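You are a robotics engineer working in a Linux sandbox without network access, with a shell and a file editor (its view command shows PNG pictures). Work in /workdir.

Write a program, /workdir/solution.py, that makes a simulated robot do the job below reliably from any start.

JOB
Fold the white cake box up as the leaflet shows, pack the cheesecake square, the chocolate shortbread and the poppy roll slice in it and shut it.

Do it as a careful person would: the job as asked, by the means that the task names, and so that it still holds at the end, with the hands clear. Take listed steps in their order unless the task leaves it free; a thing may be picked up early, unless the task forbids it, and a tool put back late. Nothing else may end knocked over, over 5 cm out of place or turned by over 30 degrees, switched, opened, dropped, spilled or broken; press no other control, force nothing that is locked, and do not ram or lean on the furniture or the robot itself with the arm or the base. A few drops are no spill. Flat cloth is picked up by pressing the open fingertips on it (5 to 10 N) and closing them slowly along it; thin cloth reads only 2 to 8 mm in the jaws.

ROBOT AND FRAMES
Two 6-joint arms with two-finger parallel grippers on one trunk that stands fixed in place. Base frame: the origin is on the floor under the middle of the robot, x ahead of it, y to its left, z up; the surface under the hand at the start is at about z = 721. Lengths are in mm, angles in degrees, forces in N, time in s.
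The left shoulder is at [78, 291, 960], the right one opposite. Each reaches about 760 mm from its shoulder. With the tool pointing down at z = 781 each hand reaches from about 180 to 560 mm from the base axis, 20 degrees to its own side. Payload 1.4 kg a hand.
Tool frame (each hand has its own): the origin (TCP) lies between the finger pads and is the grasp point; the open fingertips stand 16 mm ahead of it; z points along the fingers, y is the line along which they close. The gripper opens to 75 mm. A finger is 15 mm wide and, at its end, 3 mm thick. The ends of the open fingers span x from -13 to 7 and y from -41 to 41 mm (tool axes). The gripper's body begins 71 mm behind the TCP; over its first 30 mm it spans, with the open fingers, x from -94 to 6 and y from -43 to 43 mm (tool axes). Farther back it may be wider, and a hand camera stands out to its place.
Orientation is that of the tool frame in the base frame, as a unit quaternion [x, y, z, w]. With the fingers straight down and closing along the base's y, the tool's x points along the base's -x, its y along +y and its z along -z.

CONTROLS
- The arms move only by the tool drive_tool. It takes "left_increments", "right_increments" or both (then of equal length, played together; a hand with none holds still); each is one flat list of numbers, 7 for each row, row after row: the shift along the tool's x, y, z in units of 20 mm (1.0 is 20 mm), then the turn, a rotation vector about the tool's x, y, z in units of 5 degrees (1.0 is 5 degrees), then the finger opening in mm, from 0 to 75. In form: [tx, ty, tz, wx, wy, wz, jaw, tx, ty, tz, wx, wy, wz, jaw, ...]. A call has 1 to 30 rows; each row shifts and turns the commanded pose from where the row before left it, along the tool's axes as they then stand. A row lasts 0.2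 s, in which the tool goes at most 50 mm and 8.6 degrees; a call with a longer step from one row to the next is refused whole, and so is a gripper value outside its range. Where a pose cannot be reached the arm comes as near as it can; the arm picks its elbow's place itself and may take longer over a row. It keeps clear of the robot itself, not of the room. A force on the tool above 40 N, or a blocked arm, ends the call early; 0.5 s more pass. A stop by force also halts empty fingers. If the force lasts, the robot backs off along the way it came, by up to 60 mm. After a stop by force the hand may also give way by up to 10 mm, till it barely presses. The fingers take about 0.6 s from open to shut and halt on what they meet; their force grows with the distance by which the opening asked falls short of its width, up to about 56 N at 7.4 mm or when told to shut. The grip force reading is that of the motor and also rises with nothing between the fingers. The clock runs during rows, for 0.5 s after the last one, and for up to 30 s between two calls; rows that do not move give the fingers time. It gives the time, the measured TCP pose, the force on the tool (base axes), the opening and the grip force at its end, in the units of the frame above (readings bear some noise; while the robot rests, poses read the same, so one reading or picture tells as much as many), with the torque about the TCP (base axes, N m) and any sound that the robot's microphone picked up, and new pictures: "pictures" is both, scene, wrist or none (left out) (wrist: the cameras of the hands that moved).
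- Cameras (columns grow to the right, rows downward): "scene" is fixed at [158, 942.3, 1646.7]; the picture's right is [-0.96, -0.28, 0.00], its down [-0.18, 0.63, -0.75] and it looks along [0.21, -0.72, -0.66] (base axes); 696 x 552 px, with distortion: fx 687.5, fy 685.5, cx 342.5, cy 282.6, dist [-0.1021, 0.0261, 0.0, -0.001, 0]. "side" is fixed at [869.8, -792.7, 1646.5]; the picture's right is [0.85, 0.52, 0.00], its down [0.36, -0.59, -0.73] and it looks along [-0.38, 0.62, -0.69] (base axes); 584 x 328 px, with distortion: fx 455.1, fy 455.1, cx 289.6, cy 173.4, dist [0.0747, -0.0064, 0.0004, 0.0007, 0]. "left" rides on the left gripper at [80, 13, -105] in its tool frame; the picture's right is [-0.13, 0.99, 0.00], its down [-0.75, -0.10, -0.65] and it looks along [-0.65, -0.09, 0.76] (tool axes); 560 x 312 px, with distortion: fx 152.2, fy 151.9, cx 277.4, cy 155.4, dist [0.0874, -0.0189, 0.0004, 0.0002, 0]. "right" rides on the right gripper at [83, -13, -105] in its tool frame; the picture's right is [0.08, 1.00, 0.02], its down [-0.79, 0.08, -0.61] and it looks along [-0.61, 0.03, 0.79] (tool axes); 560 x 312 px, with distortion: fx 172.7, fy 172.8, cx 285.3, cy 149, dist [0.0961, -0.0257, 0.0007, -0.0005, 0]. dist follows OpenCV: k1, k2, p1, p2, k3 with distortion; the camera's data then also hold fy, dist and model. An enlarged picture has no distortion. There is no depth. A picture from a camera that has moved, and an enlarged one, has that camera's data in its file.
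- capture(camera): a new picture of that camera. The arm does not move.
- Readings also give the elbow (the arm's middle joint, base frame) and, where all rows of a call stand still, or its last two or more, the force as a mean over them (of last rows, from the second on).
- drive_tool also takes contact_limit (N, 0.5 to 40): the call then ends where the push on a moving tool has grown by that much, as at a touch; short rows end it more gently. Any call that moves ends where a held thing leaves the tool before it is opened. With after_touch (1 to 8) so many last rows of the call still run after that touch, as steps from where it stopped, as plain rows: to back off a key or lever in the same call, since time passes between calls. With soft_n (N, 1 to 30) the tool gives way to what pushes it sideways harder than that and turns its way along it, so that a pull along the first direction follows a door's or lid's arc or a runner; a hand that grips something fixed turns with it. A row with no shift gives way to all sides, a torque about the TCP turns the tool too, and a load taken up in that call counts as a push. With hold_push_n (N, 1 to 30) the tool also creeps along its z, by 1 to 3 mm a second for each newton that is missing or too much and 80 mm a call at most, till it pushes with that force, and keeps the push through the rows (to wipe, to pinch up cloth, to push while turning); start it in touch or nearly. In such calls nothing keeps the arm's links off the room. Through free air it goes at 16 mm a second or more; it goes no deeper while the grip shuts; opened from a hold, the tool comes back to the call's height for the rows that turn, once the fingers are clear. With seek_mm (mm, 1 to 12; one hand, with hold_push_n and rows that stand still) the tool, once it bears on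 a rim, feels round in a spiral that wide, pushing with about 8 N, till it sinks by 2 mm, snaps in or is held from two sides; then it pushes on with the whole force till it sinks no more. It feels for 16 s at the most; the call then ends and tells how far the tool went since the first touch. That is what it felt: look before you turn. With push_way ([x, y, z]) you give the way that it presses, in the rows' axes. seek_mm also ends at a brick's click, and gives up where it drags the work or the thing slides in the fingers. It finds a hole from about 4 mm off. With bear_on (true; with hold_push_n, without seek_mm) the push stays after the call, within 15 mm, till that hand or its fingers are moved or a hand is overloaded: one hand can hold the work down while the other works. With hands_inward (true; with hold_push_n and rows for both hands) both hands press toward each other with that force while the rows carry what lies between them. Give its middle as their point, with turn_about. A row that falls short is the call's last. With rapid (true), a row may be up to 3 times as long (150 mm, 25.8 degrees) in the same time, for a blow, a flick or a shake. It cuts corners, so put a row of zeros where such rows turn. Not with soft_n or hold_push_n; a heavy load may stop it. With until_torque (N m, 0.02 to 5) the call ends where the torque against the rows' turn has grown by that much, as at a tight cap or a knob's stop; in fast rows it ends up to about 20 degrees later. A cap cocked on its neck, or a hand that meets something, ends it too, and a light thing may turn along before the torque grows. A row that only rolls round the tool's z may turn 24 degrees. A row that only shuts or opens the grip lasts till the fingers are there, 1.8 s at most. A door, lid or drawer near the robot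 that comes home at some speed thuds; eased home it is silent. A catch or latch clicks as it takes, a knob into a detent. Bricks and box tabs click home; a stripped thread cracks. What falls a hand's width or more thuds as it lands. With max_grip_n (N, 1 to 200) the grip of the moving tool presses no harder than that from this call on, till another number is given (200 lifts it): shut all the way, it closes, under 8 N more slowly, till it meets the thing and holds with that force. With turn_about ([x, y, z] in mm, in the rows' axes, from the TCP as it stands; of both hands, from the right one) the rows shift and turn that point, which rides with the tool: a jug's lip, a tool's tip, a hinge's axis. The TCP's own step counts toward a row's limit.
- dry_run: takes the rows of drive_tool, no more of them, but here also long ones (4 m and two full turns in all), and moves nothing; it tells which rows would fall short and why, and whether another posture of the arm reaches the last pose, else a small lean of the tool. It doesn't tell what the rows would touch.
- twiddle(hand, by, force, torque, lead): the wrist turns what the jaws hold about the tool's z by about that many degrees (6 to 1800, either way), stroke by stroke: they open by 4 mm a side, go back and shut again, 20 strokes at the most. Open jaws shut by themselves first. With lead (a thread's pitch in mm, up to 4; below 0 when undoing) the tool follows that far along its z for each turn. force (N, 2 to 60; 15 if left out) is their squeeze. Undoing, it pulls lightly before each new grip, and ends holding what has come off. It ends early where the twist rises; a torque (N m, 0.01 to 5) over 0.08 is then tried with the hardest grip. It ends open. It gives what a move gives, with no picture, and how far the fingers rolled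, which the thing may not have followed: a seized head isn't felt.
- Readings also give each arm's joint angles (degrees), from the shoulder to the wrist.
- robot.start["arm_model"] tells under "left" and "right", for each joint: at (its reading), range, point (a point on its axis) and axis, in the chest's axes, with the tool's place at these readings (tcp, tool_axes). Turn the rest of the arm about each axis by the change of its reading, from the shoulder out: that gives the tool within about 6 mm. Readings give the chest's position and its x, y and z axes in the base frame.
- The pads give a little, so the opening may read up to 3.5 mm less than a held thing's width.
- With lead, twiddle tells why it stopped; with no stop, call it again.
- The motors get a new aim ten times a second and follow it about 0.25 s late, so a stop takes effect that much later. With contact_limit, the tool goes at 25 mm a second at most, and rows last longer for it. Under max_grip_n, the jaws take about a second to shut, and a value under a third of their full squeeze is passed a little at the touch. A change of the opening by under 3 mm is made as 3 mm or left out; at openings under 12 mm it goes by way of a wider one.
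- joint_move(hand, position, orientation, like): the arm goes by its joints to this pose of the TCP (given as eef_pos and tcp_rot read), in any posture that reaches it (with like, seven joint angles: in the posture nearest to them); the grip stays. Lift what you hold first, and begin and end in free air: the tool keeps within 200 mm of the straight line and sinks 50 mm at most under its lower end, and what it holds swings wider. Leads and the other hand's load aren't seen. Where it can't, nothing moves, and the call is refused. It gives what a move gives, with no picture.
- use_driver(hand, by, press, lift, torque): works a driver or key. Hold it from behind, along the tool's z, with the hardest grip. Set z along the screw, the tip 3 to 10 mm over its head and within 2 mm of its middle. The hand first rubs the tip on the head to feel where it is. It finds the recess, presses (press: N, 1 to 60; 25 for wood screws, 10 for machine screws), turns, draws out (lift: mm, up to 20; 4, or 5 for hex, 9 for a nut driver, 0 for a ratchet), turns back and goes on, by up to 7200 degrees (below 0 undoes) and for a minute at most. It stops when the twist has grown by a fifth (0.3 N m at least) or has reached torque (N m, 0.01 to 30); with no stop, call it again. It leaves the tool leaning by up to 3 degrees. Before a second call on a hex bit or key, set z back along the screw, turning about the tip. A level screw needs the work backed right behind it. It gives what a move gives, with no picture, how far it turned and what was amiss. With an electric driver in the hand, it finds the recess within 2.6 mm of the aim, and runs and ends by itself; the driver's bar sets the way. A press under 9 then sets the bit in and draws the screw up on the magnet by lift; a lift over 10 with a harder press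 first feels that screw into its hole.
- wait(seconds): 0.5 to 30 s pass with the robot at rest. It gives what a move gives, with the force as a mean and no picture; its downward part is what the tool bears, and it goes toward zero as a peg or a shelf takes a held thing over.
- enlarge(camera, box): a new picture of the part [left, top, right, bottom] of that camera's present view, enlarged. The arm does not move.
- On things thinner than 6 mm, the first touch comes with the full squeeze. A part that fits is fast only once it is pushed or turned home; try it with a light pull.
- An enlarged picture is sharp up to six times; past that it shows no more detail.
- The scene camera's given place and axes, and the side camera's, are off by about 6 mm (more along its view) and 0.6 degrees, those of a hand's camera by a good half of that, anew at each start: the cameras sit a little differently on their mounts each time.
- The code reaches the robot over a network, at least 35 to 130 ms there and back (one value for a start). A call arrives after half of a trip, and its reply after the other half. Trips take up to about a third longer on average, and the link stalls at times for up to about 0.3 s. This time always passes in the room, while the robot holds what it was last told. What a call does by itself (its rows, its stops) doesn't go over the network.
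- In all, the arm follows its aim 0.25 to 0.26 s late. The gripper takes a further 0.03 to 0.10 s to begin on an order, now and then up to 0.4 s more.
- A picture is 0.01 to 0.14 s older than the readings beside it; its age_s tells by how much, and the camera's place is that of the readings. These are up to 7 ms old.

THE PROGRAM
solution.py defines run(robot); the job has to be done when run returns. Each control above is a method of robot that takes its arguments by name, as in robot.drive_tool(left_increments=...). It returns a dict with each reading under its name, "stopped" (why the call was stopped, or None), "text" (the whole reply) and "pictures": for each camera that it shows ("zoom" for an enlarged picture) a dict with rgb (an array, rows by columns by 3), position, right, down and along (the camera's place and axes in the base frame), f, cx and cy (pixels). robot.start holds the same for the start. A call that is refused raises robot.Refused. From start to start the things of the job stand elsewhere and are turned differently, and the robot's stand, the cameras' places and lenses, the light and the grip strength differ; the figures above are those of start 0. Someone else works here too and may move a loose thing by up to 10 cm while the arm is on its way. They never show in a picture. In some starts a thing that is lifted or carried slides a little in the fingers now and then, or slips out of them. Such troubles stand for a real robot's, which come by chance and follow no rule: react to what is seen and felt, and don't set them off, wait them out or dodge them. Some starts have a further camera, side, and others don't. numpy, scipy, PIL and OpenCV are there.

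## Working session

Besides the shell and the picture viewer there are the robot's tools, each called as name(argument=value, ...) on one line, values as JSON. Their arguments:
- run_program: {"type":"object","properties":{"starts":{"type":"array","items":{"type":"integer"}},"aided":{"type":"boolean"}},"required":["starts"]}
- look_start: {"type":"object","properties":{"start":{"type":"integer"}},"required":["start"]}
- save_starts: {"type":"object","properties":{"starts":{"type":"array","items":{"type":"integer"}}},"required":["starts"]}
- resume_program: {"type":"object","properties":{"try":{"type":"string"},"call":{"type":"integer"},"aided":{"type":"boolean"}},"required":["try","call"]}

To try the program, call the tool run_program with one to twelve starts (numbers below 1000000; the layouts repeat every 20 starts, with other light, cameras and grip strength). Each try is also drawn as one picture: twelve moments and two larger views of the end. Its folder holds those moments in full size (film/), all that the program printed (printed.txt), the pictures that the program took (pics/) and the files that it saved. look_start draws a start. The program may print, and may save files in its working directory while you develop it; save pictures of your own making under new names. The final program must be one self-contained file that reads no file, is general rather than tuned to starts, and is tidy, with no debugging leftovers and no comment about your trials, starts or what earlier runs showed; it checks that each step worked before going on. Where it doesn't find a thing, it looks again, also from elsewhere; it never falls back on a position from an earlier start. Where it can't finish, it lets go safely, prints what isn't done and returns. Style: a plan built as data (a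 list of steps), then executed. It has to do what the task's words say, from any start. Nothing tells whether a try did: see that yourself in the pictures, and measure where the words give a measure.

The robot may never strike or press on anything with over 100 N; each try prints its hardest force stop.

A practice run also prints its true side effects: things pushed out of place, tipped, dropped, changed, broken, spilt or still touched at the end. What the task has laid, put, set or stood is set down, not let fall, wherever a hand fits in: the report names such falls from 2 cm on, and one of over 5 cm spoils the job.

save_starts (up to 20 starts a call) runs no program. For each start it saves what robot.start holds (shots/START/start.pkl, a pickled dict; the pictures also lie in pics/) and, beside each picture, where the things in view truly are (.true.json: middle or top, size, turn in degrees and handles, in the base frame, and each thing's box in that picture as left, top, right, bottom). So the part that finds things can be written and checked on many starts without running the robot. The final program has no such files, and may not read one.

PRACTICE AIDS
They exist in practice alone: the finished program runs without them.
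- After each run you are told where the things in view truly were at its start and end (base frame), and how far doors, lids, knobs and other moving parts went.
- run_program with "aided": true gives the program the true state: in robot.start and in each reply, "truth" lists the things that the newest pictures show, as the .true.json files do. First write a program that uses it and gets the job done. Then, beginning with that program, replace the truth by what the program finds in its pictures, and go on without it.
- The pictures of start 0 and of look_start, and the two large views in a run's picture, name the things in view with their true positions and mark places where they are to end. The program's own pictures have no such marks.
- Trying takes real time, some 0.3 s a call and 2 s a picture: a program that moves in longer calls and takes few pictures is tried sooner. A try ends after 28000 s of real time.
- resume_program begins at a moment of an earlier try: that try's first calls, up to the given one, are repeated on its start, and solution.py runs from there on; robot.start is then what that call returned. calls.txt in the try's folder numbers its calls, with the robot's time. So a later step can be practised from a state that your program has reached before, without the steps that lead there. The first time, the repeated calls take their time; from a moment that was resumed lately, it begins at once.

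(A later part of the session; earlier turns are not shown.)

run_program(starts=[213,190,166,270,277,30,216], aided=true)

```text
start 213: the program ran to its end; ended at 1166 s after 768 calls; force stops 0; side effects: none; picture: runs/104_start213/film.png
truly, at the start (base frame, mm): white cake box middle [345.0, 120.0, 721.0], turned 155.0 degrees; cheesecake square middle [375.0, -227.0, 733.0], turned -51.0 degrees; white cake box inside top [344.0, 119.0, 722.0], turned 155.0 degrees; chocolate shortbread middle [541.0, -11.0, 733.0], turned -112.0 degrees; poppy roll slice middle [590.0, 154.0, 731.0], turned -14.0 degrees; white cake box left lid wing middle [340.0, -134.0, 721.0], turned to 0.0 degrees (shut 90.0, open 0.0); white cake box left back ear middle [397.0, -32.0, 721.0], turned to 0.0 degrees (shut 90.0, open 0.0); white cake box lid middle [248.0, -87.0, 721.0], turned to 0.0 degrees (shut 90.0, open 0.0); white cake box lid flap middle [203.0, -184.0, 721.0], turned to 0.0 degrees (shut 90.0, open 0.0); white cake box back wall middle [296.0, 15.0, 721.0], turned to -0.0 degrees (shut 90.0, open 0.0); white cake box right side middle [244.0, 167.0, 721.0], turned to 0.0 degrees (shut 90.0, open 0.0); leaflet middle [636.0, -242.0, 853.0], turned -104.0 degrees; white cake box right front ear middle [293.0, 273.0, 721.0], turned to -0.0 degrees (shut 90.0, open 0.0); white cake box front wall middle [394.0, 224.0, 721.0], turned to -0.0 degrees (shut 90.0, open 0.0); white cake box right lid wing middle [153.0, -46.0, 721.0], turned to 0.0 degrees (shut 90.0, open 0.0); white cake box right back ear middle [195.0, 63.0, 721.0], turned to 0.0 degrees (shut 90.0, open 0.0)
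truly, at the end (base frame, mm): white cake box middle [370.0, 129.0, 721.0], turned 179.0 degrees; cheesecake square middle [407.0, 99.0, 735.0], turned 0.0 degrees; white cake box inside top [370.0, 128.0, 722.0], turned 179.0 degrees; chocolate shortbread middle [335.0, 96.0, 733.0], turned -91.0 degrees; poppy roll slice middle [369.0, 159.0, 733.0], turned -90.0 degrees; white cake box right front ear middle [315.0, 218.0, 747.0], turned to 89.6 degrees (shut 90.0, open 0.0); white cake box wall top middle [371.0, 217.0, 774.0], turned to 88.5 degrees (shut 90.0, open 0.0); white cake box front wall middle [371.0, 219.0, 748.0], turned to 89.5 degrees (shut 90.0, open 0.0); white cake box inner wall middle [371.0, 214.0, 748.0], turned to 90.7 degrees (shut 90.0, open 0.0); white cake box lid flap middle [371.0, 211.0, 749.0], turned to 86.7 degrees (shut 90.0, open 0.0); fork middle [115.0, -506.0, 767.0], turned -14.0 degrees; white cake box left front ear middle [428.0, 216.0, 747.0], turned to 89.6 degrees (shut 90.0, open 0.0); white cake box right lid wing middle [291.0, 129.0, 752.0], turned to 98.7 degrees (shut 90.0, open 0.0); white cake box right side middle [284.0, 131.0, 748.0], turned to 90.0 degrees (shut 90.0, open 0.0); white cake box lid middle [370.0, 124.0, 772.0], turned to 93.2 degrees (shut 90.0, open 0.0); white cake box left lid wing middle [450.0, 126.0, 751.0], turned to 95.6 degrees (shut 90.0, open 0.0)
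truly, parts that move: white cake box left lid wing turns from 90 (shut) to 0 (open) degrees: 0 at the start, 0 to 163.7 on the way, 95.6 at the end; white cake box left back ear turns from 90 (shut) to 0 (open) degrees: 0 at the start, -26.8 to 160.2 on the way, 89.5 at the end; white cake box lid turns from 90 (shut) to 0 (open) degrees: 0 at the start, -3 to 93.2 on the way, 93.2 at the end; white cake box lid flap turns from 90 (shut) to 0 (open) degrees: 0 at the start, 0 to 117.5 on the way, 86.7 at the end; white cake box back wall turns from 90 (shut) to 0 (open) degrees: -0 at the start, -4 to 90.5 on the way, 87.8 at the end; white cake box right side turns from 90 (shut) to 0 (open) degrees: 0 at the start, 0 to 150 on the way, 90 at the end; white cake box right front ear turns from 90 (shut) to 0 (open) degrees: -0 at the start, -21.3 to 159.4 on the way, 89.6 at the end; white cake box front wall turns from 90 (shut) to 0 (open) degrees: -0 at the start, -0 to 90.3 on the way, 89.5 at the end
Trouble on trying to pack the poppy roll slice: stopped in row 4 (left hand): the held thing left the tool; the commanded pose is now the measured one
The box is folded, packed and shut.

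start 190: the program ran to its end; ended at 1314 s after 870 calls; force stops 0; side effects: none; picture: runs/104_start190/film.png
truly, at the start (base frame, mm): white cake box middle [365.0, 168.0, 718.0], turned 164.0 degrees; cheesecake square middle [557.0, 148.0, 729.0], turned -171.0 degrees; white cake box inside top [364.0, 167.0, 719.0], turned 164.0 degrees; chocolate shortbread middle [514.0, -57.0, 730.0], turned -109.0 degrees; poppy roll slice middle [434.0, -184.0, 729.0], turned 0.0 degrees; white cake box right side middle [257.0, 199.0, 718.0], turned to 0.0 degrees (shut 90.0, open 0.0); white cake box back wall middle [332.0, 57.0, 718.0], turned to -0.0 degrees (shut 90.0, open 0.0); white cake box front wall middle [397.0, 279.0, 718.0], turned to -0.0 degrees (shut 90.0, open 0.0); white cake box left side middle [472.0, 136.0, 718.0], turned to 0.0 degrees (shut 90.0, open 0.0); white cake box right back ear middle [225.0, 89.0, 718.0], turned to 0.0 degrees (shut 90.0, open 0.0); folded daffodil napkin middle [464.0, -571.0, 832.0], turned 45.0 degrees; white cake box wall top middle [405.0, 306.0, 718.0], turned to -0.0 degrees (shut 90.0, open 0.0); white cake box right front ear middle [290.0, 311.0, 718.0], turned to -0.0 degrees (shut 90.0, open 0.0); fork middle [77.0, -498.0, 764.0], turned -15.0 degrees; white cake box left back ear middle [440.0, 26.0, 718.0], turned to 0.0 degrees (shut 90.0, open 0.0); white cake box left front ear middle [505.0, 248.0, 718.0], turned to -0.0 degrees (shut 90.0, open 0.0)
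truly, at the end (base frame, mm): white cake box middle [336.0, 210.0, 718.0], turned -177.0 degrees; cheesecake square middle [373.0, 175.0, 730.0], turned -178.0 degrees; white cake box inside top [336.0, 209.0, 719.0], turned -177.0 degrees; chocolate shortbread middle [302.0, 173.0, 730.0], turned -86.0 degrees; white cake box wall top middle [331.0, 298.0, 770.0], turned to 88.4 degrees (shut 90.0, open 0.0); white cake box lid flap middle [331.0, 292.0, 750.0], turned to 88.0 degrees (shut 90.0, open 0.0); white cake box front wall middle [331.0, 300.0, 744.0], turned to 89.5 degrees (shut 90.0, open 0.0); white cake box inner wall middle [331.0, 295.0, 745.0], turned to 90.8 degrees (shut 90.0, open 0.0); white cake box right lid wing middle [257.0, 204.0, 751.0], turned to 98.4 degrees (shut 90.0, open 0.0); white cake box lid middle [336.0, 205.0, 771.0], turned to 91.8 degrees (shut 90.0, open 0.0); white cake box right side middle [250.0, 205.0, 744.0], turned to 90.1 degrees (shut 90.0, open 0.0); white cake box left front ear middle [387.0, 301.0, 744.0], turned to 89.6 degrees (shut 90.0, open 0.0); fork middle [77.0, -498.0, 764.0], turned -15.0 degrees; white cake box left lid wing middle [416.0, 214.0, 751.0], turned to 97.5 degrees (shut 90.0, open 0.0); white cake box left side middle [421.0, 216.0, 744.0], turned to 90.9 degrees (shut 90.0, open 0.0); white cake box back wall middle [341.0, 120.0, 744.0], turned to 87.7 degrees (shut 90.0, open 0.0)
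truly, parts that move: white cake box right side turns from 90 (shut) to 0 (open) degrees: 0 at the start, 0 to 153.1 on the way, 90.1 at the end; white cake box back wall turns from 90 (shut) to 0 (open) degrees: -0 at the start, -3.5 to 90.5 on the way, 87.7 at the end; white cake box front wall turns from 90 (shut) to 0 (open) degrees: -0 at the start, -0 to 90.3 on the way, 89.5 at the end; white cake box left side turns from 90 (shut) to 0 (open) degrees: 0 at the start, 0 to 152.1 on the way, 90.9 at the end; white cake box right back ear turns from 90 (shut) to 0 (open) degrees: 0 at the start, -28.2 to 160.3 on the way, 89.5 at the end; white cake box wall top turns from 90 (shut) to 0 (open) degrees: -0 at the start, -0 to 100.8 on the way, 88.4 at the end; white cake box right front ear turns from 90 (shut) to 0 (open) degrees: -0 at the start, -27.7 to 159.2 on the way, 89.6 at the end; white cake box left back ear turns from 90 (shut) to 0 (open) degrees: 0 at the start, -27.2 to 159.8 on the way, 89.7 at the end
Trouble on trying to pack the chocolate shortbread: stopped in row 11 (left hand): the held thing left the tool; the commanded pose is now the measured one
Trouble on trying to pack the chocolate shortbread: stopped in row 5 (right hand): the held thing left the tool; the commanded pose is now the measured one
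Trouble on trying to pack the poppy roll slice: the poppy roll slice has moved
The box is folded, packed and shut.

start 166: the program ran to its end; ended at 1105 s after 742 calls; force stops 1, the hardest at 40 N; side effects: none; picture: runs/104_start166/film.png
truly, at the start (base frame, mm): white cake box middle [329.0, -12.0, 727.0], turned -179.0 degrees; cheesecake square middle [522.0, -16.0, 739.0], turned 129.0 degrees; white cake box inside top [329.0, -13.0, 728.0], turned -179.0 degrees; chocolate shortbread middle [519.0, 185.0, 737.0], turned -122.0 degrees; poppy roll slice middle [567.0, -105.0, 739.0], turned -83.0 degrees; white cake box back wall middle [332.0, -128.0, 727.0], turned to -0.0 degrees (shut 90.0, open 0.0); white cake box left back ear middle [444.0, -124.0, 727.0], turned to 0.0 degrees (shut 90.0, open 0.0); white cake box lid middle [335.0, -240.0, 727.0], turned to 0.0 degrees (shut 90.0, open 0.0); white cake box left lid wing middle [438.0, -241.0, 727.0], turned to 0.0 degrees (shut 90.0, open 0.0); white cake box right back ear middle [220.0, -130.0, 727.0], turned to 0.0 degrees (shut 90.0, open 0.0); white cake box right lid wing middle [232.0, -246.0, 727.0], turned to 0.0 degrees (shut 90.0, open 0.0); white cake box left side middle [441.0, -9.0, 727.0], turned to 0.0 degrees (shut 90.0, open 0.0); white cake box inner wall middle [325.0, 160.0, 727.0], turned to -0.0 degrees (shut 90.0, open 0.0); white cake box wall top middle [326.0, 132.0, 727.0], turned to -0.0 degrees (shut 90.0, open 0.0); white cake box front wall middle [327.0, 104.0, 727.0], turned to -0.0 degrees (shut 90.0, open 0.0); white cake box lid flap middle [337.0, -348.0, 727.0], turned to 0.0 degrees (shut 90.0, open 0.0)
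truly, at the end (base frame, mm): white cake box middle [371.0, 147.0, 727.0], turned 179.0 degrees; cheesecake square middle [405.0, 112.0, 739.0], turned 179.0 degrees; chocolate shortbread middle [342.0, 115.0, 739.0], turned -92.0 degrees; poppy roll slice middle [364.0, 181.0, 739.0], turned -52.0 degrees; white cake box wall top middle [374.0, 235.0, 780.0], turned to 89.0 degrees (shut 90.0, open 0.0); white cake box right front ear middle [318.0, 236.0, 753.0], turned to 89.6 degrees (shut 90.0, open 0.0); white cake box front wall middle [374.0, 237.0, 754.0], turned to 89.5 degrees (shut 90.0, open 0.0); white cake box lid flap middle [374.0, 229.0, 758.0], turned to 87.6 degrees (shut 90.0, open 0.0); white cake box inner wall middle [374.0, 232.0, 754.0], turned to 90.2 degrees (shut 90.0, open 0.0); white cake box right lid wing middle [291.0, 148.0, 759.0], turned to 95.1 degrees (shut 90.0, open 0.0); white cake box right side middle [286.0, 150.0, 754.0], turned to 91.4 degrees (shut 90.0, open 0.0); white cake box left front ear middle [430.0, 233.0, 753.0], turned to 89.6 degrees (shut 90.0, open 0.0); white cake box lid middle [371.0, 142.0, 780.0], turned to 92.2 degrees (shut 90.0, open 0.0); fork middle [317.0, -600.0, 773.0], turned 6.0 degrees; white cake box left lid wing middle [451.0, 144.0, 759.0], turned to 98.3 degrees (shut 90.0, open 0.0); white cake box left side middle [457.0, 145.0, 754.0], turned to 90.4 degrees (shut 90.0, open 0.0)
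truly, parts that move: white cake box back wall turns from 90 (shut) to 0 (open) degrees: -0 at the start, -6.1 to 90.5 on the way, 87.7 at the end; white cake box left back ear turns from 90 (shut) to 0 (open) degrees: 0 at the start, -26.5 to 159.7 on the way, 89.5 at the end; white cake box lid turns from 90 (shut) to 0 (open) degrees: 0 at the start, -2.9 to 92.2 on the way, 92.2 at the end; white cake box left lid wing turns from 90 (shut) to 0 (open) degrees: 0 at the start, 0 to 168.2 on the way, 98.3 at the end; white cake box right back ear turns from 90 (shut) to 0 (open) degrees: 0 at the start, -19 to 157.3 on the way, 89.6 at the end; white cake box right lid wing turns from 90 (shut) to 0 (open) degrees: 0 at the start, 0 to 162.4 on the way, 95.1 at the end; white cake box left side turns from 90 (shut) to 0 (open) degrees: 0 at the start, 0 to 151.9 on the way, 90.4 at the end; white cake box inner wall turns from 90 (shut) to 0 (open) degrees: -0 at the start, -0 to 108 on the way, 90.2 at the end
Trouble on trying to crease the far side square: stopped in row 4 (left hand): the force on the tool passed its limit at 40 N (the readings are from after the stop); the commanded pose is now the measured one
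The box is folded, packed and shut.

start 270: the program ran to its end; ended at 1209 s after 784 calls; force stops 1, the hardest at 42 N; side effects: none; picture: runs/104_start270/film.png
truly, at the start (base frame, mm): white cake box middle [365.0, 168.0, 718.0], turned 164.0 degrees; cheesecake square middle [557.0, 148.0, 729.0], turned -171.0 degrees; white cake box inside top [364.0, 167.0, 719.0], turned 164.0 degrees; chocolate shortbread middle [514.0, -57.0, 730.0], turned -109.0 degrees; poppy roll slice middle [434.0, -184.0, 729.0], turned 0.0 degrees; folded daffodil napkin middle [464.0, -571.0, 832.0], turned 45.0 degrees; white cake box right side middle [257.0, 199.0, 718.0], turned to 0.0 degrees (shut 90.0, open 0.0); white cake box back wall middle [332.0, 57.0, 718.0], turned to -0.0 degrees (shut 90.0, open 0.0); white cake box right back ear middle [225.0, 89.0, 718.0], turned to 0.0 degrees (shut 90.0, open 0.0); fork middle [77.0, -498.0, 764.0], turned -15.0 degrees; white cake box left side middle [472.0, 136.0, 718.0], turned to 0.0 degrees (shut 90.0, open 0.0); white cake box front wall middle [397.0, 279.0, 718.0], turned to -0.0 degrees (shut 90.0, open 0.0); white cake box right front ear middle [290.0, 311.0, 718.0], turned to -0.0 degrees (shut 90.0, open 0.0); white cake box left back ear middle [440.0, 26.0, 718.0], turned to 0.0 degrees (shut 90.0, open 0.0); white cake box lid middle [301.0, -51.0, 718.0], turned to 0.0 degrees (shut 90.0, open 0.0); white cake box right lid wing middle [201.0, -26.0, 718.0], turned to 0.0 degrees (shut 90.0, open 0.0)
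truly, at the end (base frame, mm): white cake box middle [295.0, 126.0, 718.0], turned -175.0 degrees; cheesecake square middle [332.0, 92.0, 730.0], turned -175.0 degrees; white cake box inside top [295.0, 125.0, 719.0], turned -175.0 degrees; chocolate shortbread middle [265.0, 88.0, 730.0], turned -87.0 degrees; poppy roll slice middle [288.0, 154.0, 730.0], turned 17.0 degrees; white cake box wall top middle [288.0, 213.0, 770.0], turned to 88.3 degrees (shut 90.0, open 0.0); white cake box right front ear middle [231.0, 209.0, 744.0], turned to 89.6 degrees (shut 90.0, open 0.0); white cake box front wall middle [288.0, 216.0, 744.0], turned to 89.5 degrees (shut 90.0, open 0.0); white cake box inner wall middle [288.0, 210.0, 745.0], turned to 90.9 degrees (shut 90.0, open 0.0); white cake box lid flap middle [288.0, 207.0, 747.0], turned to 87.3 degrees (shut 90.0, open 0.0); white cake box lid middle [295.0, 120.0, 770.0], turned to 92.6 degrees (shut 90.0, open 0.0); fork middle [77.0, -498.0, 764.0], turned -15.0 degrees; white cake box right lid wing middle [216.0, 118.0, 749.0], turned to 98.2 degrees (shut 90.0, open 0.0); white cake box right side middle [209.0, 119.0, 744.0], turned to 90.0 degrees (shut 90.0, open 0.0); white cake box left lid wing middle [374.0, 130.0, 749.0], turned to 98.5 degrees (shut 90.0, open 0.0); white cake box left side middle [380.0, 133.0, 744.0], turned to 90.8 degrees (shut 90.0, open 0.0)
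truly, parts that move: white cake box right side turns from 90 (shut) to 0 (open) degrees: 0 at the start, 0 to 153 on the way, 90 at the end; white cake box back wall turns from 90 (shut) to 0 (open) degrees: -0 at the start, -18 to 90.5 on the way, 87.7 at the end; white cake box right back ear turns from 90 (shut) to 0 (open) degrees: 0 at the start, -28 to 158.9 on the way, 89.5 at the end; white cake box left side turns from 90 (shut) to 0 (open) degrees: 0 at the start, 0 to 152.8 on the way, 90.8 at the end; white cake box front wall turns from 90 (shut) to 0 (open) degrees: -0 at the start, -0 to 90.5 on the way, 89.5 at the end; white cake box right front ear turns from 90 (shut) to 0 (open) degrees: -0 at the start, -27.6 to 159.8 on the way, 89.6 at the end; white cake box left back ear turns from 90 (shut) to 0 (open) degrees: 0 at the start, -27.6 to 158.8 on the way, 89.5 at the end; white cake box lid turns from 90 (shut) to 0 (open) degrees: 0 at the start, -3 to 92.6 on the way, 92.6 at the end
Trouble on trying to prise the near side off the table: stopped in row 14 (left hand): the force on the tool passed its limit at 42 N (the readings are from after the stop); the commanded pose is now the measured one
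Trouble on trying to prise the near wing off the table: right hand out of reach, approached as far as the arm can: row 2 (row 2: the arm would meet the other arm; short by 18.0 mm and 0.0 degrees)
The box is folded, packed and shut.

start 277: the program ran to its end; ended at 1205 s after 760 calls; force stops 0; side effects: none; picture: runs/104_start277/film.png
truly, at the start (base frame, mm): white cake box middle [394.0, 118.0, 723.0], turned -176.0 degrees; cheesecake square middle [617.0, 191.0, 736.0], turned 112.0 degrees; white cake box inside top [394.0, 117.0, 724.0], turned -176.0 degrees; chocolate shortbread middle [591.0, 285.0, 733.0], turned 96.0 degrees; poppy roll slice middle [621.0, -96.0, 733.0], turned 0.0 degrees; white cake box right back ear middle [290.0, -4.0, 723.0], turned to 0.0 degrees (shut 90.0, open 0.0); white cake box right lid wing middle [307.0, -120.0, 723.0], turned to 0.0 degrees (shut 90.0, open 0.0); white cake box right front ear middle [274.0, 227.0, 723.0], turned to -0.0 degrees (shut 90.0, open 0.0); white cake box right side middle [282.0, 111.0, 723.0], turned to 0.0 degrees (shut 90.0, open 0.0); white cake box back wall middle [402.0, 3.0, 723.0], turned to -0.0 degrees (shut 90.0, open 0.0); white cake box front wall middle [386.0, 234.0, 723.0], turned to -0.0 degrees (shut 90.0, open 0.0); white cake box lid middle [409.0, -109.0, 723.0], turned to 0.0 degrees (shut 90.0, open 0.0); white cake box wall top middle [384.0, 262.0, 723.0], turned to -0.0 degrees (shut 90.0, open 0.0); white cake box inner wall middle [382.0, 290.0, 723.0], turned to -0.0 degrees (shut 90.0, open 0.0); white cake box lid flap middle [417.0, -217.0, 723.0], turned to 0.0 degrees (shut 90.0, open 0.0); white cake box left front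 ear middle [497.0, 242.0, 723.0], turned to -0.0 degrees (shut 90.0, open 0.0)
truly, at the end (base frame, mm): white cake box middle [355.0, 131.0, 723.0], turned -179.0 degrees; cheesecake square middle [389.0, 94.0, 736.0], turned 91.0 degrees; white cake box inside top [355.0, 130.0, 724.0], turned -179.0 degrees; chocolate shortbread middle [320.0, 91.0, 735.0], turned 91.0 degrees; poppy roll slice middle [352.0, 164.0, 735.0], turned 69.0 degrees; white cake box wall top middle [354.0, 219.0, 775.0], turned to 90.1 degrees (shut 90.0, open 0.0); white cake box right front ear middle [298.0, 218.0, 749.0], turned to 89.6 degrees (shut 90.0, open 0.0); white cake box front wall middle [354.0, 221.0, 749.0], turned to 89.5 degrees (shut 90.0, open 0.0); white cake box inner wall middle [354.0, 216.0, 750.0], turned to 89.1 degrees (shut 90.0, open 0.0); white cake box lid flap middle [354.0, 212.0, 749.0], turned to 86.1 degrees (shut 90.0, open 0.0); white cake box left front ear middle [410.0, 219.0, 749.0], turned to 89.6 degrees (shut 90.0, open 0.0); fork middle [379.0, -491.0, 769.0], turned 6.0 degrees; white cake box right side middle [269.0, 130.0, 749.0], turned to 90.8 degrees (shut 90.0, open 0.0); white cake box right lid wing middle [276.0, 128.0, 752.0], turned to 98.8 degrees (shut 90.0, open 0.0); white cake box lid middle [355.0, 126.0, 773.0], turned to 93.8 degrees (shut 90.0, open 0.0); white cake box left lid wing middle [435.0, 130.0, 752.0], turned to 98.4 degrees (shut 90.0, open 0.0)
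truly, parts that move: white cake box right back ear turns from 90 (shut) to 0 (open) degrees: 0 at the start, -19.1 to 158.7 on the way, 89.5 at the end; white cake box right lid wing turns from 90 (shut) to 0 (open) degrees: 0 at the start, 0 to 168.8 on the way, 98.8 at the end; white cake box right front ear turns from 90 (shut) to 0 (open) degrees: -0 at the start, -18.6 to 159.6 on the way, 89.6 at the end; white cake box right side turns from 90 (shut) to 0 (open) degrees: 0 at the start, 0 to 149 on the way, 90.8 at the end; white cake box back wall turns from 90 (shut) to 0 (open) degrees: -0 at the start, -5.6 to 90.5 on the way, 87.8 at the end; white cake box front wall turns from 90 (shut) to 0 (open) degrees: -0 at the start, -0 to 90.4 on the way, 89.5 at the end; white cake box lid turns from 90 (shut) to 0 (open) degrees: 0 at the start, -2.9 to 93.8 on the way, 93.8 at the end; white cake box wall top turns from 90 (shut) to 0 (open) degrees: -0 at the start, -0 to 101.3 on the way, 90.1 at the end
The box is folded, packed and shut.

start 30: the program ran to its end; ended at 1162 s after 741 calls; force stops 0; side effects: none; picture: runs/104_start30/film.png
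truly, at the start (base frame, mm): white cake box middle [365.0, 168.0, 718.0], turned 164.0 degrees; cheesecake square middle [557.0, 148.0, 729.0], turned -171.0 degrees; white cake box inside top [364.0, 167.0, 719.0], turned 164.0 degrees; chocolate shortbread middle [514.0, -57.0, 730.0], turned -109.0 degrees; poppy roll slice middle [434.0, -184.0, 729.0], turned 0.0 degrees; folded daffodil napkin middle [464.0, -571.0, 832.0], turned 45.0 degrees; white cake box right side middle [257.0, 199.0, 718.0], turned to 0.0 degrees (shut 90.0, open 0.0); white cake box back wall middle [332.0, 57.0, 718.0], turned to -0.0 degrees (shut 90.0, open 0.0); white cake box right back ear middle [225.0, 89.0, 718.0], turned to 0.0 degrees (shut 90.0, open 0.0); white cake box left side middle [472.0, 136.0, 718.0], turned to 0.0 degrees (shut 90.0, open 0.0); white cake box left back ear middle [440.0, 26.0, 718.0], turned to 0.0 degrees (shut 90.0, open 0.0); white cake box front wall middle [397.0, 279.0, 718.0], turned to -0.0 degrees (shut 90.0, open 0.0); white cake box lid middle [301.0, -51.0, 718.0], turned to 0.0 degrees (shut 90.0, open 0.0); white cake box right front ear middle [290.0, 311.0, 718.0], turned to -0.0 degrees (shut 90.0, open 0.0); white cake box right lid wing middle [201.0, -26.0, 718.0], turned to 0.0 degrees (shut 90.0, open 0.0); white cake box wall top middle [405.0, 306.0, 718.0], turned to -0.0 degrees (shut 90.0, open 0.0)
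truly, at the end (base frame, mm): white cake box middle [279.0, 144.0, 718.0], turned -173.0 degrees; cheesecake square middle [330.0, 109.0, 730.0], turned -173.0 degrees; white cake box inside top [279.0, 142.0, 719.0], turned -173.0 degrees; chocolate shortbread middle [238.0, 103.0, 730.0], turned -83.0 degrees; poppy roll slice middle [275.0, 171.0, 730.0], turned 91.0 degrees; white cake box wall top middle [268.0, 230.0, 770.0], turned to 87.5 degrees (shut 90.0, open 0.0); white cake box front wall middle [268.0, 233.0, 744.0], turned to 89.5 degrees (shut 90.0, open 0.0); white cake box inner wall middle [269.0, 228.0, 745.0], turned to 91.6 degrees (shut 90.0, open 0.0); white cake box lid flap middle [269.0, 224.0, 746.0], turned to 87.0 degrees (shut 90.0, open 0.0); white cake box right front ear middle [212.0, 223.0, 744.0], turned to 89.6 degrees (shut 90.0, open 0.0); white cake box left front ear middle [324.0, 237.0, 744.0], turned to 89.6 degrees (shut 90.0, open 0.0); white cake box lid middle [280.0, 138.0, 769.0], turned to 92.9 degrees (shut 90.0, open 0.0); white cake box right lid wing middle [200.0, 132.0, 749.0], turned to 97.3 degrees (shut 90.0, open 0.0); white cake box right side middle [194.0, 133.0, 744.0], turned to 90.3 degrees (shut 90.0, open 0.0); white cake box left lid wing middle [359.0, 151.0, 749.0], turned to 97.5 degrees (shut 90.0, open 0.0); white cake box left side middle [364.0, 154.0, 744.0], turned to 90.7 degrees (shut 90.0, open 0.0)
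truly, parts that move: white cake box right side turns from 90 (shut) to 0 (open) degrees: 0 at the start, 0 to 151.8 on the way, 90.3 at the end; white cake box back wall turns from 90 (shut) to 0 (open) degrees: -0 at the start, -20.5 to 90.5 on the way, 87.7 at the end; white cake box right back ear turns from 90 (shut) to 0 (open) degrees: 0 at the start, -26.3 to 159.1 on the way, 89.5 at the end; white cake box left side turns from 90 (shut) to 0 (open) degrees: 0 at the start, 0 to 152.8 on the way, 90.7 at the end; white cake box left back ear turns from 90 (shut) to 0 (open) degrees: 0 at the start, -27.6 to 160.1 on the way, 89.5 at the end; white cake box front wall turns from 90 (shut) to 0 (open) degrees: -0 at the start, -0 to 90.4 on the way, 89.5 at the end; white cake box lid turns from 90 (shut) to 0 (open) degrees: 0 at the start, -1.7 to 92.9 on the way, 92.9 at the end; white cake box right front ear turns from 90 (shut) to 0 (open) degrees: -0 at the start, -25.9 to 159.7 on the way, 89.6 at the end
The box is folded, packed and shut.

start 216: the program ran to its end; ended at 1171 s after 786 calls; force stops 0; side effects: none; picture: runs/104_start216/film.png
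truly, at the start (base frame, mm): white cake box middle [301.0, -9.0, 721.0], turned 166.0 degrees; cheesecake square middle [494.0, 203.0, 732.0], turned -166.0 degrees; white cake box inside top [301.0, -10.0, 722.0], turned 166.0 degrees; chocolate shortbread middle [518.0, 101.0, 731.0], turned -164.0 degrees; poppy roll slice middle [534.0, -28.0, 732.0], turned -141.0 degrees; white cake box back wall middle [273.0, -121.0, 721.0], turned to -0.0 degrees (shut 90.0, open 0.0); white cake box inner wall middle [343.0, 157.0, 721.0], turned to -0.0 degrees (shut 90.0, open 0.0); white cake box wall top middle [336.0, 130.0, 721.0], turned to -0.0 degrees (shut 90.0, open 0.0); white cake box right back ear middle [165.0, -93.0, 721.0], turned to 0.0 degrees (shut 90.0, open 0.0); white cake box front wall middle [329.0, 103.0, 721.0], turned to -0.0 degrees (shut 90.0, open 0.0); white cake box right front ear middle [221.0, 131.0, 721.0], turned to -0.0 degrees (shut 90.0, open 0.0); white cake box right side middle [192.0, 18.0, 721.0], turned to 0.0 degrees (shut 90.0, open 0.0); white cake box left back ear middle [381.0, -148.0, 721.0], turned to 0.0 degrees (shut 90.0, open 0.0); white cake box lid middle [245.0, -230.0, 721.0], turned to 0.0 degrees (shut 90.0, open 0.0); white cake box left side middle [410.0, -37.0, 721.0], turned to -0.0 degrees (shut 90.0, open 0.0); white cake box right lid wing middle [144.0, -208.0, 721.0], turned to 0.0 degrees (shut 90.0, open 0.0)
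truly, at the end (base frame, mm): white cake box middle [336.0, 91.0, 721.0], turned -164.0 degrees; cheesecake square middle [379.0, 72.0, 733.0], turned 105.0 degrees; white cake box inside top [336.0, 90.0, 722.0], turned -164.0 degrees; chocolate shortbread middle [322.0, 54.0, 731.0], turned -162.0 degrees; poppy roll slice middle [324.0, 118.0, 732.0], turned -62.0 degrees; white cake box wall top middle [311.0, 175.0, 773.0], turned to 88.0 degrees (shut 90.0, open 0.0); white cake box front wall middle [310.0, 177.0, 747.0], turned to 89.5 degrees (shut 90.0, open 0.0); white cake box inner wall middle [312.0, 172.0, 747.0], turned to 91.2 degrees (shut 90.0, open 0.0); white cake box lid flap middle [313.0, 169.0, 745.0], turned to 85.9 degrees (shut 90.0, open 0.0); white cake box left front ear middle [365.0, 191.0, 746.0], turned to 89.6 degrees (shut 90.0, open 0.0); fork middle [270.0, -555.0, 766.0], turned 4.0 degrees; white cake box lid middle [337.0, 86.0, 770.0], turned to 94.0 degrees (shut 90.0, open 0.0); white cake box right lid wing middle [260.0, 66.0, 749.0], turned to 98.2 degrees (shut 90.0, open 0.0); white cake box right side middle [253.0, 67.0, 747.0], turned to 90.4 degrees (shut 90.0, open 0.0); white cake box left lid wing middle [413.0, 111.0, 749.0], turned to 96.7 degrees (shut 90.0, open 0.0); white cake box left side middle [418.0, 115.0, 747.0], turned to 90.8 degrees (shut 90.0, open 0.0)
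truly, parts that move: white cake box back wall turns from 90 (shut) to 0 (open) degrees: -0 at the start, -21.2 to 90.5 on the way, 87.8 at the end; white cake box inner wall turns from 90 (shut) to 0 (open) degrees: -0 at the start, -0 to 106.9 on the way, 91.2 at the end; white cake box wall top turns from 90 (shut) to 0 (open) degrees: -0 at the start, -0 to 101.1 on the way, 88 at the end; white cake box right back ear turns from 90 (shut) to 0 (open) degrees: 0 at the start, -18.5 to 158.1 on the way, 89.5 at the end; white cake box front wall turns from 90 (shut) to 0 (open) degrees: -0 at the start, -0 to 90.3 on the way, 89.5 at the end; white cake box right front ear turns from 90 (shut) to 0 (open) degrees: -0 at the start, -18.6 to 159.5 on the way, 89.6 at the end; white cake box right side turns from 90 (shut) to 0 (open) degrees: 0 at the start, 0 to 145.8 on the way, 90.4 at the end; white cake box left back ear turns from 90 (shut) to 0 (open) degrees: 0 at the start, -21.2 to 156.8 on the way, 89.5 at the end
Trouble on trying to pack the cheesecake square: the cheesecake square has moved
The box is folded, packed and shut.
```

```bash
cd /workdir; for r in 190 213 216; do echo == $r; grep -E "STEP (pack|shut)|inspect|che\[|cho\[|pop\[|PRINT|found|gone" runs/104_start$r/log.txt | tail -n 45 | cut -c1-190; done
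```

```text
== 190
inspect 88.6 [-8.8 -1.4  0. ] 1.0 50.7
    #652 l[276 46 9] e[2 -3 1] w48.5 g2 che[2 -0 -5]t2  
    #653 l[33 -31 86] e[-3 4 -9] w45.1 g3 che[-3 -0 -10]t26 chee[32,-32,84]  
    #657 l[37 -34 90] e[1 1 -5] w45.1 g3 che[-4 -0 -9]t26 chee[32,-33,89]  
    #658 l[35 -36 94] e[-1 -1 0] w45.1 g3 che[-4 -1 -9]t25 chee=0  
    #659 l[36 -38 34] e[-0 -3 -2] w45.1 g3 che[-4 -1 -9]t25 chee[30,-38,34]  
    #660 l[37 -39 12] e[1 -4 6] w45.1 g3 che[0 -1 -8]t0 chee[36,-40,12]  
inspect 89.4 [-6.5  1.9  0. ] 1.0 47.7
    #694 l[187 -173 8] e[3 -3 1] w45.8 g2 cho[-3 -0 -3]t0  
PRINT Trouble on trying to pack the chocolate shortbread: stopped in row 11 (left hand): the held thing left the tool; the commanded pose is now the measured one
gone ['chocolate shortbread']
found chocolate shortbread [477.7 -28.3 717.1]
inspect 93.8 [ 0.2 -3.8  0. ] 0.5 46.0
    #720 r[134 -142 6] e[1 2 2] w48.2 g1 cho[-0 -1 -3]t4  
PRINT Trouble on trying to pack the chocolate shortbread: stopped in row 5 (right hand): the held thing left the tool; the commanded pose is now the measured one
inspect 100.0 [-7.3 -3.2  0. ] 1.2 46.5
    #746 r[132 -145 6] e[3 1 1] w46.1 g3 cho[-4 -0 -3]t3  
    #747 r[-34 -36 94] e[1 -1 1] w42.2 g3 cho[-5 1 -6]t3  
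    #751 r[-36 -36 93] e[-1 -1 -0] w42.2 g3 cho[-5 0 -5]t3  
    #752 r[-37 -37 37] e[-1 -2 2] w42.2 g4 cho[-4 1 -5]t3 choc[-38,-35,41]  
    #753 r[-36 -35 9] e[-0 -0 4] w42.2 g4 cho[-4 1 -5]t2 choc[-37,-33,12]  
    #754 r[-36 -36 6] e[-1 -1 1] w58.3 cho[-4 2 -3]t0  
inspect 87.5 [ 10.9 -11.    0. ] -0.0 49.8
PRINT Trouble on trying to pack the poppy roll slice: the poppy roll slice has moved
inspect 95.8 [0.4 0.  0. ] -0.0 50.0
    #791 r[131 -311 5] e[1 1 -0] w48.5 g2 pop[-0 -1 -2]t2  
    #792 r[0 31 96] e[0 -1 1] w44.9 g2 pop[-1 1 -4]t2  
    #796 r[-1 33 96] e[-1 1 2] w44.9 g2 pop[-1 1 -4]t2  
    #797 r[-2 30 39] e[-2 -2 3] w44.9 g3 pop[-2 1 -4]t2 popp[-4,30,43]  
    #798 r[-2 31 9] e[-2 -1 3] w44.9 g3 pop[-1 1 -4]t2 popp[-3,31,13]  
    #799 r[-3 30 6] e[-3 -2 -0] w61.0 pop[-1 2 -2]t0 popp[-4,31,12]  
PRINT The box is folded, packed and shut.
== 213
inspect 95.8 [ -4.2 -13.2   0. ] 4.1 46.3
    #604 l[67 -553 3] e[-1 -1 -3] w43.2 g3 che[2 -2 1]t0  
    #605 l[40 -123 87] e[2 -88 -8] w43.2 g3 che[2 -2 -2]t3  
    #606 l[35 -35 88] e[-3 0 -7] w43.2 g2 che[4 -2 -2]t2  
    #610 l[36 -35 88] e[-2 0 -7] w43.2 g3 che[3 -2 -2]t2  
    #611 l[38 -34 96] e[-0 1 1] w43.2 g3 che[3 -2 -2]t1  
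    #612 l[36 -35 31] e[-2 0 -6] w43.2 g2 che[4 -2 -1]t2 chee[33,-31,38]  
    #613 l[40 -34 6] e[2 1 -1] w43.6 g3 che[3 -2 0]t0 chee[36,-31,14]  
    #614 l[40 -34 6] e[2 1 -1] w57.4 che[2 -2 0]t0  
inspect 91.5 [-4.3  2.3  0. ] -0.1 46.4
    #635 l[206 -303 3] e[1 -0 -3] w45.5 g2 cho[1 -1 1]t0  
    #636 l[-35 -35 89] e[-1 0 -6] w42.2 g4 cho[1 -1 -1]t5  
    #640 l[-34 -34 89] e[-1 1 -6] w42.2 g3 cho[1 -2 -1]t5  
    #641 l[-34 -34 94] e[-0 1 0] w42.2 g3 cho[1 -2 -1]t4  
    #642 l[-35 -34 31] e[-2 1 -5] w42.2 g3 cho[1 -2 -1]t5 choc[-36,-34,38]  
    #643 l[-34 -34 4] e[-0 1 -2] w42.2 g3 cho[1 -2 0]t0 choc[-35,-34,12]  
    #644 l[-34 -34 4] e[-0 1 -2] w58.4 cho[1 -2 -0]t0  
inspect 89.6 [-6.6  6.4  0. ] -0.0 51.1
    #664 l[231 -135 4] e[-2 -0 -3] w50.8 g4 pop[5 -4 -1]t0  
PRINT Trouble on trying to pack the poppy roll slice: stopped in row 4 (left hand): the held thing left the tool; the commanded pose is now the measured one
inspect 100.0 [-5.2 -0.4  0. ] -0.0 52.5
    #689 l[228 -131 6] e[0 -0 0] w50.2 g6 pop[4 -2 -4]t0  
    #690 l[-3 28 92] e[-3 -2 -3] w48.2 g3 pop[1 -3 -7]t4  
    #694 l[-2 29 92] e[-2 -1 -3] w48.2 g3 pop[-0 -3 -7]t4  
    #695 l[0 30 94] e[0 1 -0] w48.2 g3 pop[0 -3 -7]t4  
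    #696 l[-1 30 36] e[-1 0 -0] w48.2 g3 pop[-0 -2 -6]t4 popp[-2,30,38]  
    #697 l[-1 30 10] e[-1 1 4] w48.2 g3 pop[-1 -4 -6]t0 popp[-2,29,12]  
PRINT The box is folded, packed and shut.
== 216
inspect 40.9 [28.8  0.8  0. ] 28.8 48.5
PRINT Trouble on trying to pack the cheesecake square: the cheesecake square has moved
inspect 88.1 [ 4.9 -1.1  0. ] 9.0 48.7
    #642 l[297 70 6] e[-0 1 -1] w44.9 g3 che[4 -1 -4]t2  
    #643 l[39 -32 91] e[1 3 -4] w44.9 g4 che[3 0 -9]t14 bw=-6  
    #647 l[39 -30 91] e[1 5 -5] w44.9 g4 che[2 0 -8]t14  
    #648 l[37 -36 96] e[-1 -1 1] w44.9 g4 che[2 -0 -9]t14  
    #649 l[36 -34 36] e[-2 1 -2] w44.9 g3 che[3 0 -8]t14 chee[36,-35,35]  
    #650 l[37 -35 10] e[-2 -0 3] w44.9 g4 che[3 0 -7]t0 box[305,-2,721]y30t0 bw=0 chee[37,-36,11]  
    #651 l[36 -35 9] e[-2 -0 2] w60.1 che[3 0 -5]t0 chee[37,-36,12]  
inspect 89.6 [-2.6  0.7  0. ] -0.5 51.2
    #673 l[235 -16 5] e[-1 -0 -1] w50.7 g3 cho[3 -3 -3]t0  
    #674 l[-34 -32 85] e[2 3 -7] w46.6 g4 cho[-1 -0 -9]t19 choc[-33,-33,84]  
    #678 l[-35 -31 84] e[2 4 -8] w46.6 g4 cho[-1 1 -9]t19 choc[-33,-32,84]  
    #679 l[-36 -33 89] e[1 1 -3] w46.6 g4 cho[-1 0 -9]t20 choc[-34,-35,88]  
    #680 l[-37 -35 93] e[-0 -0 1] w46.6 g4 cho[-0 -1 -10]t20 choc=0  
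    #681 l[-38 -33 33] e[-2 2 -1] w46.6 g4 cho[1 -1 -8]t20 choc[-36,-36,33]  
    #682 l[-38 -35 9] e[-2 -1 5] w46.6 g4 cho[2 0 -7]t0 chee[38,-31,11] choc[-35,-38,10]  
inspect 95.8 [-0.8  2.9  0. ] 0.0 54.7
    #706 r[193 -133 8] e[2 1 1] w50.8 g3 pop[-2 -4 -4]t0  
    #707 r[1 32 96] e[1 -2 0] w47.0 g4 pop[6 -3 -8]t7  
    #711 r[1 33 93] e[1 -2 -3] w47.0 g4 pop[6 -4 -9]t7  
    #712 r[-0 35 95] e[-0 1 -0] w47.0 g4 pop[6 -4 -9]t7  
    #713 r[0 35 38] e[0 1 1] w47.0 g4 pop[5 -4 -8]t7 popp[-1,27,38]  
    #714 r[2 36 11] e[2 1 3] w47.0 g4 pop[5 -4 -7]t0 popp[-0,28,11]  
    #728 r[-79 -42 23] e[7 6 5] w1.1 g58 cho[13 24 -2]t87 box[310,3,721]y30t0 sN=89 lid=4 wN=98 chee[34,-31,12] choc[-66,-31,29] popp[-5,27,11]  
    #729 r[-17 39 24] e[-1 2 6] w1.0 g58 cho[19 21 -3]t85 box[341,89,721]y16t0 sN=90 chee[35,-31,11] choc[-65,-31,29] popp[-6,28,11]  
    #730 r[-88 -46 24] e[-2 2 6] w1.0 g58 cho[20 21 -3]t85  
PRINT The box is folded, packed and shut.
```

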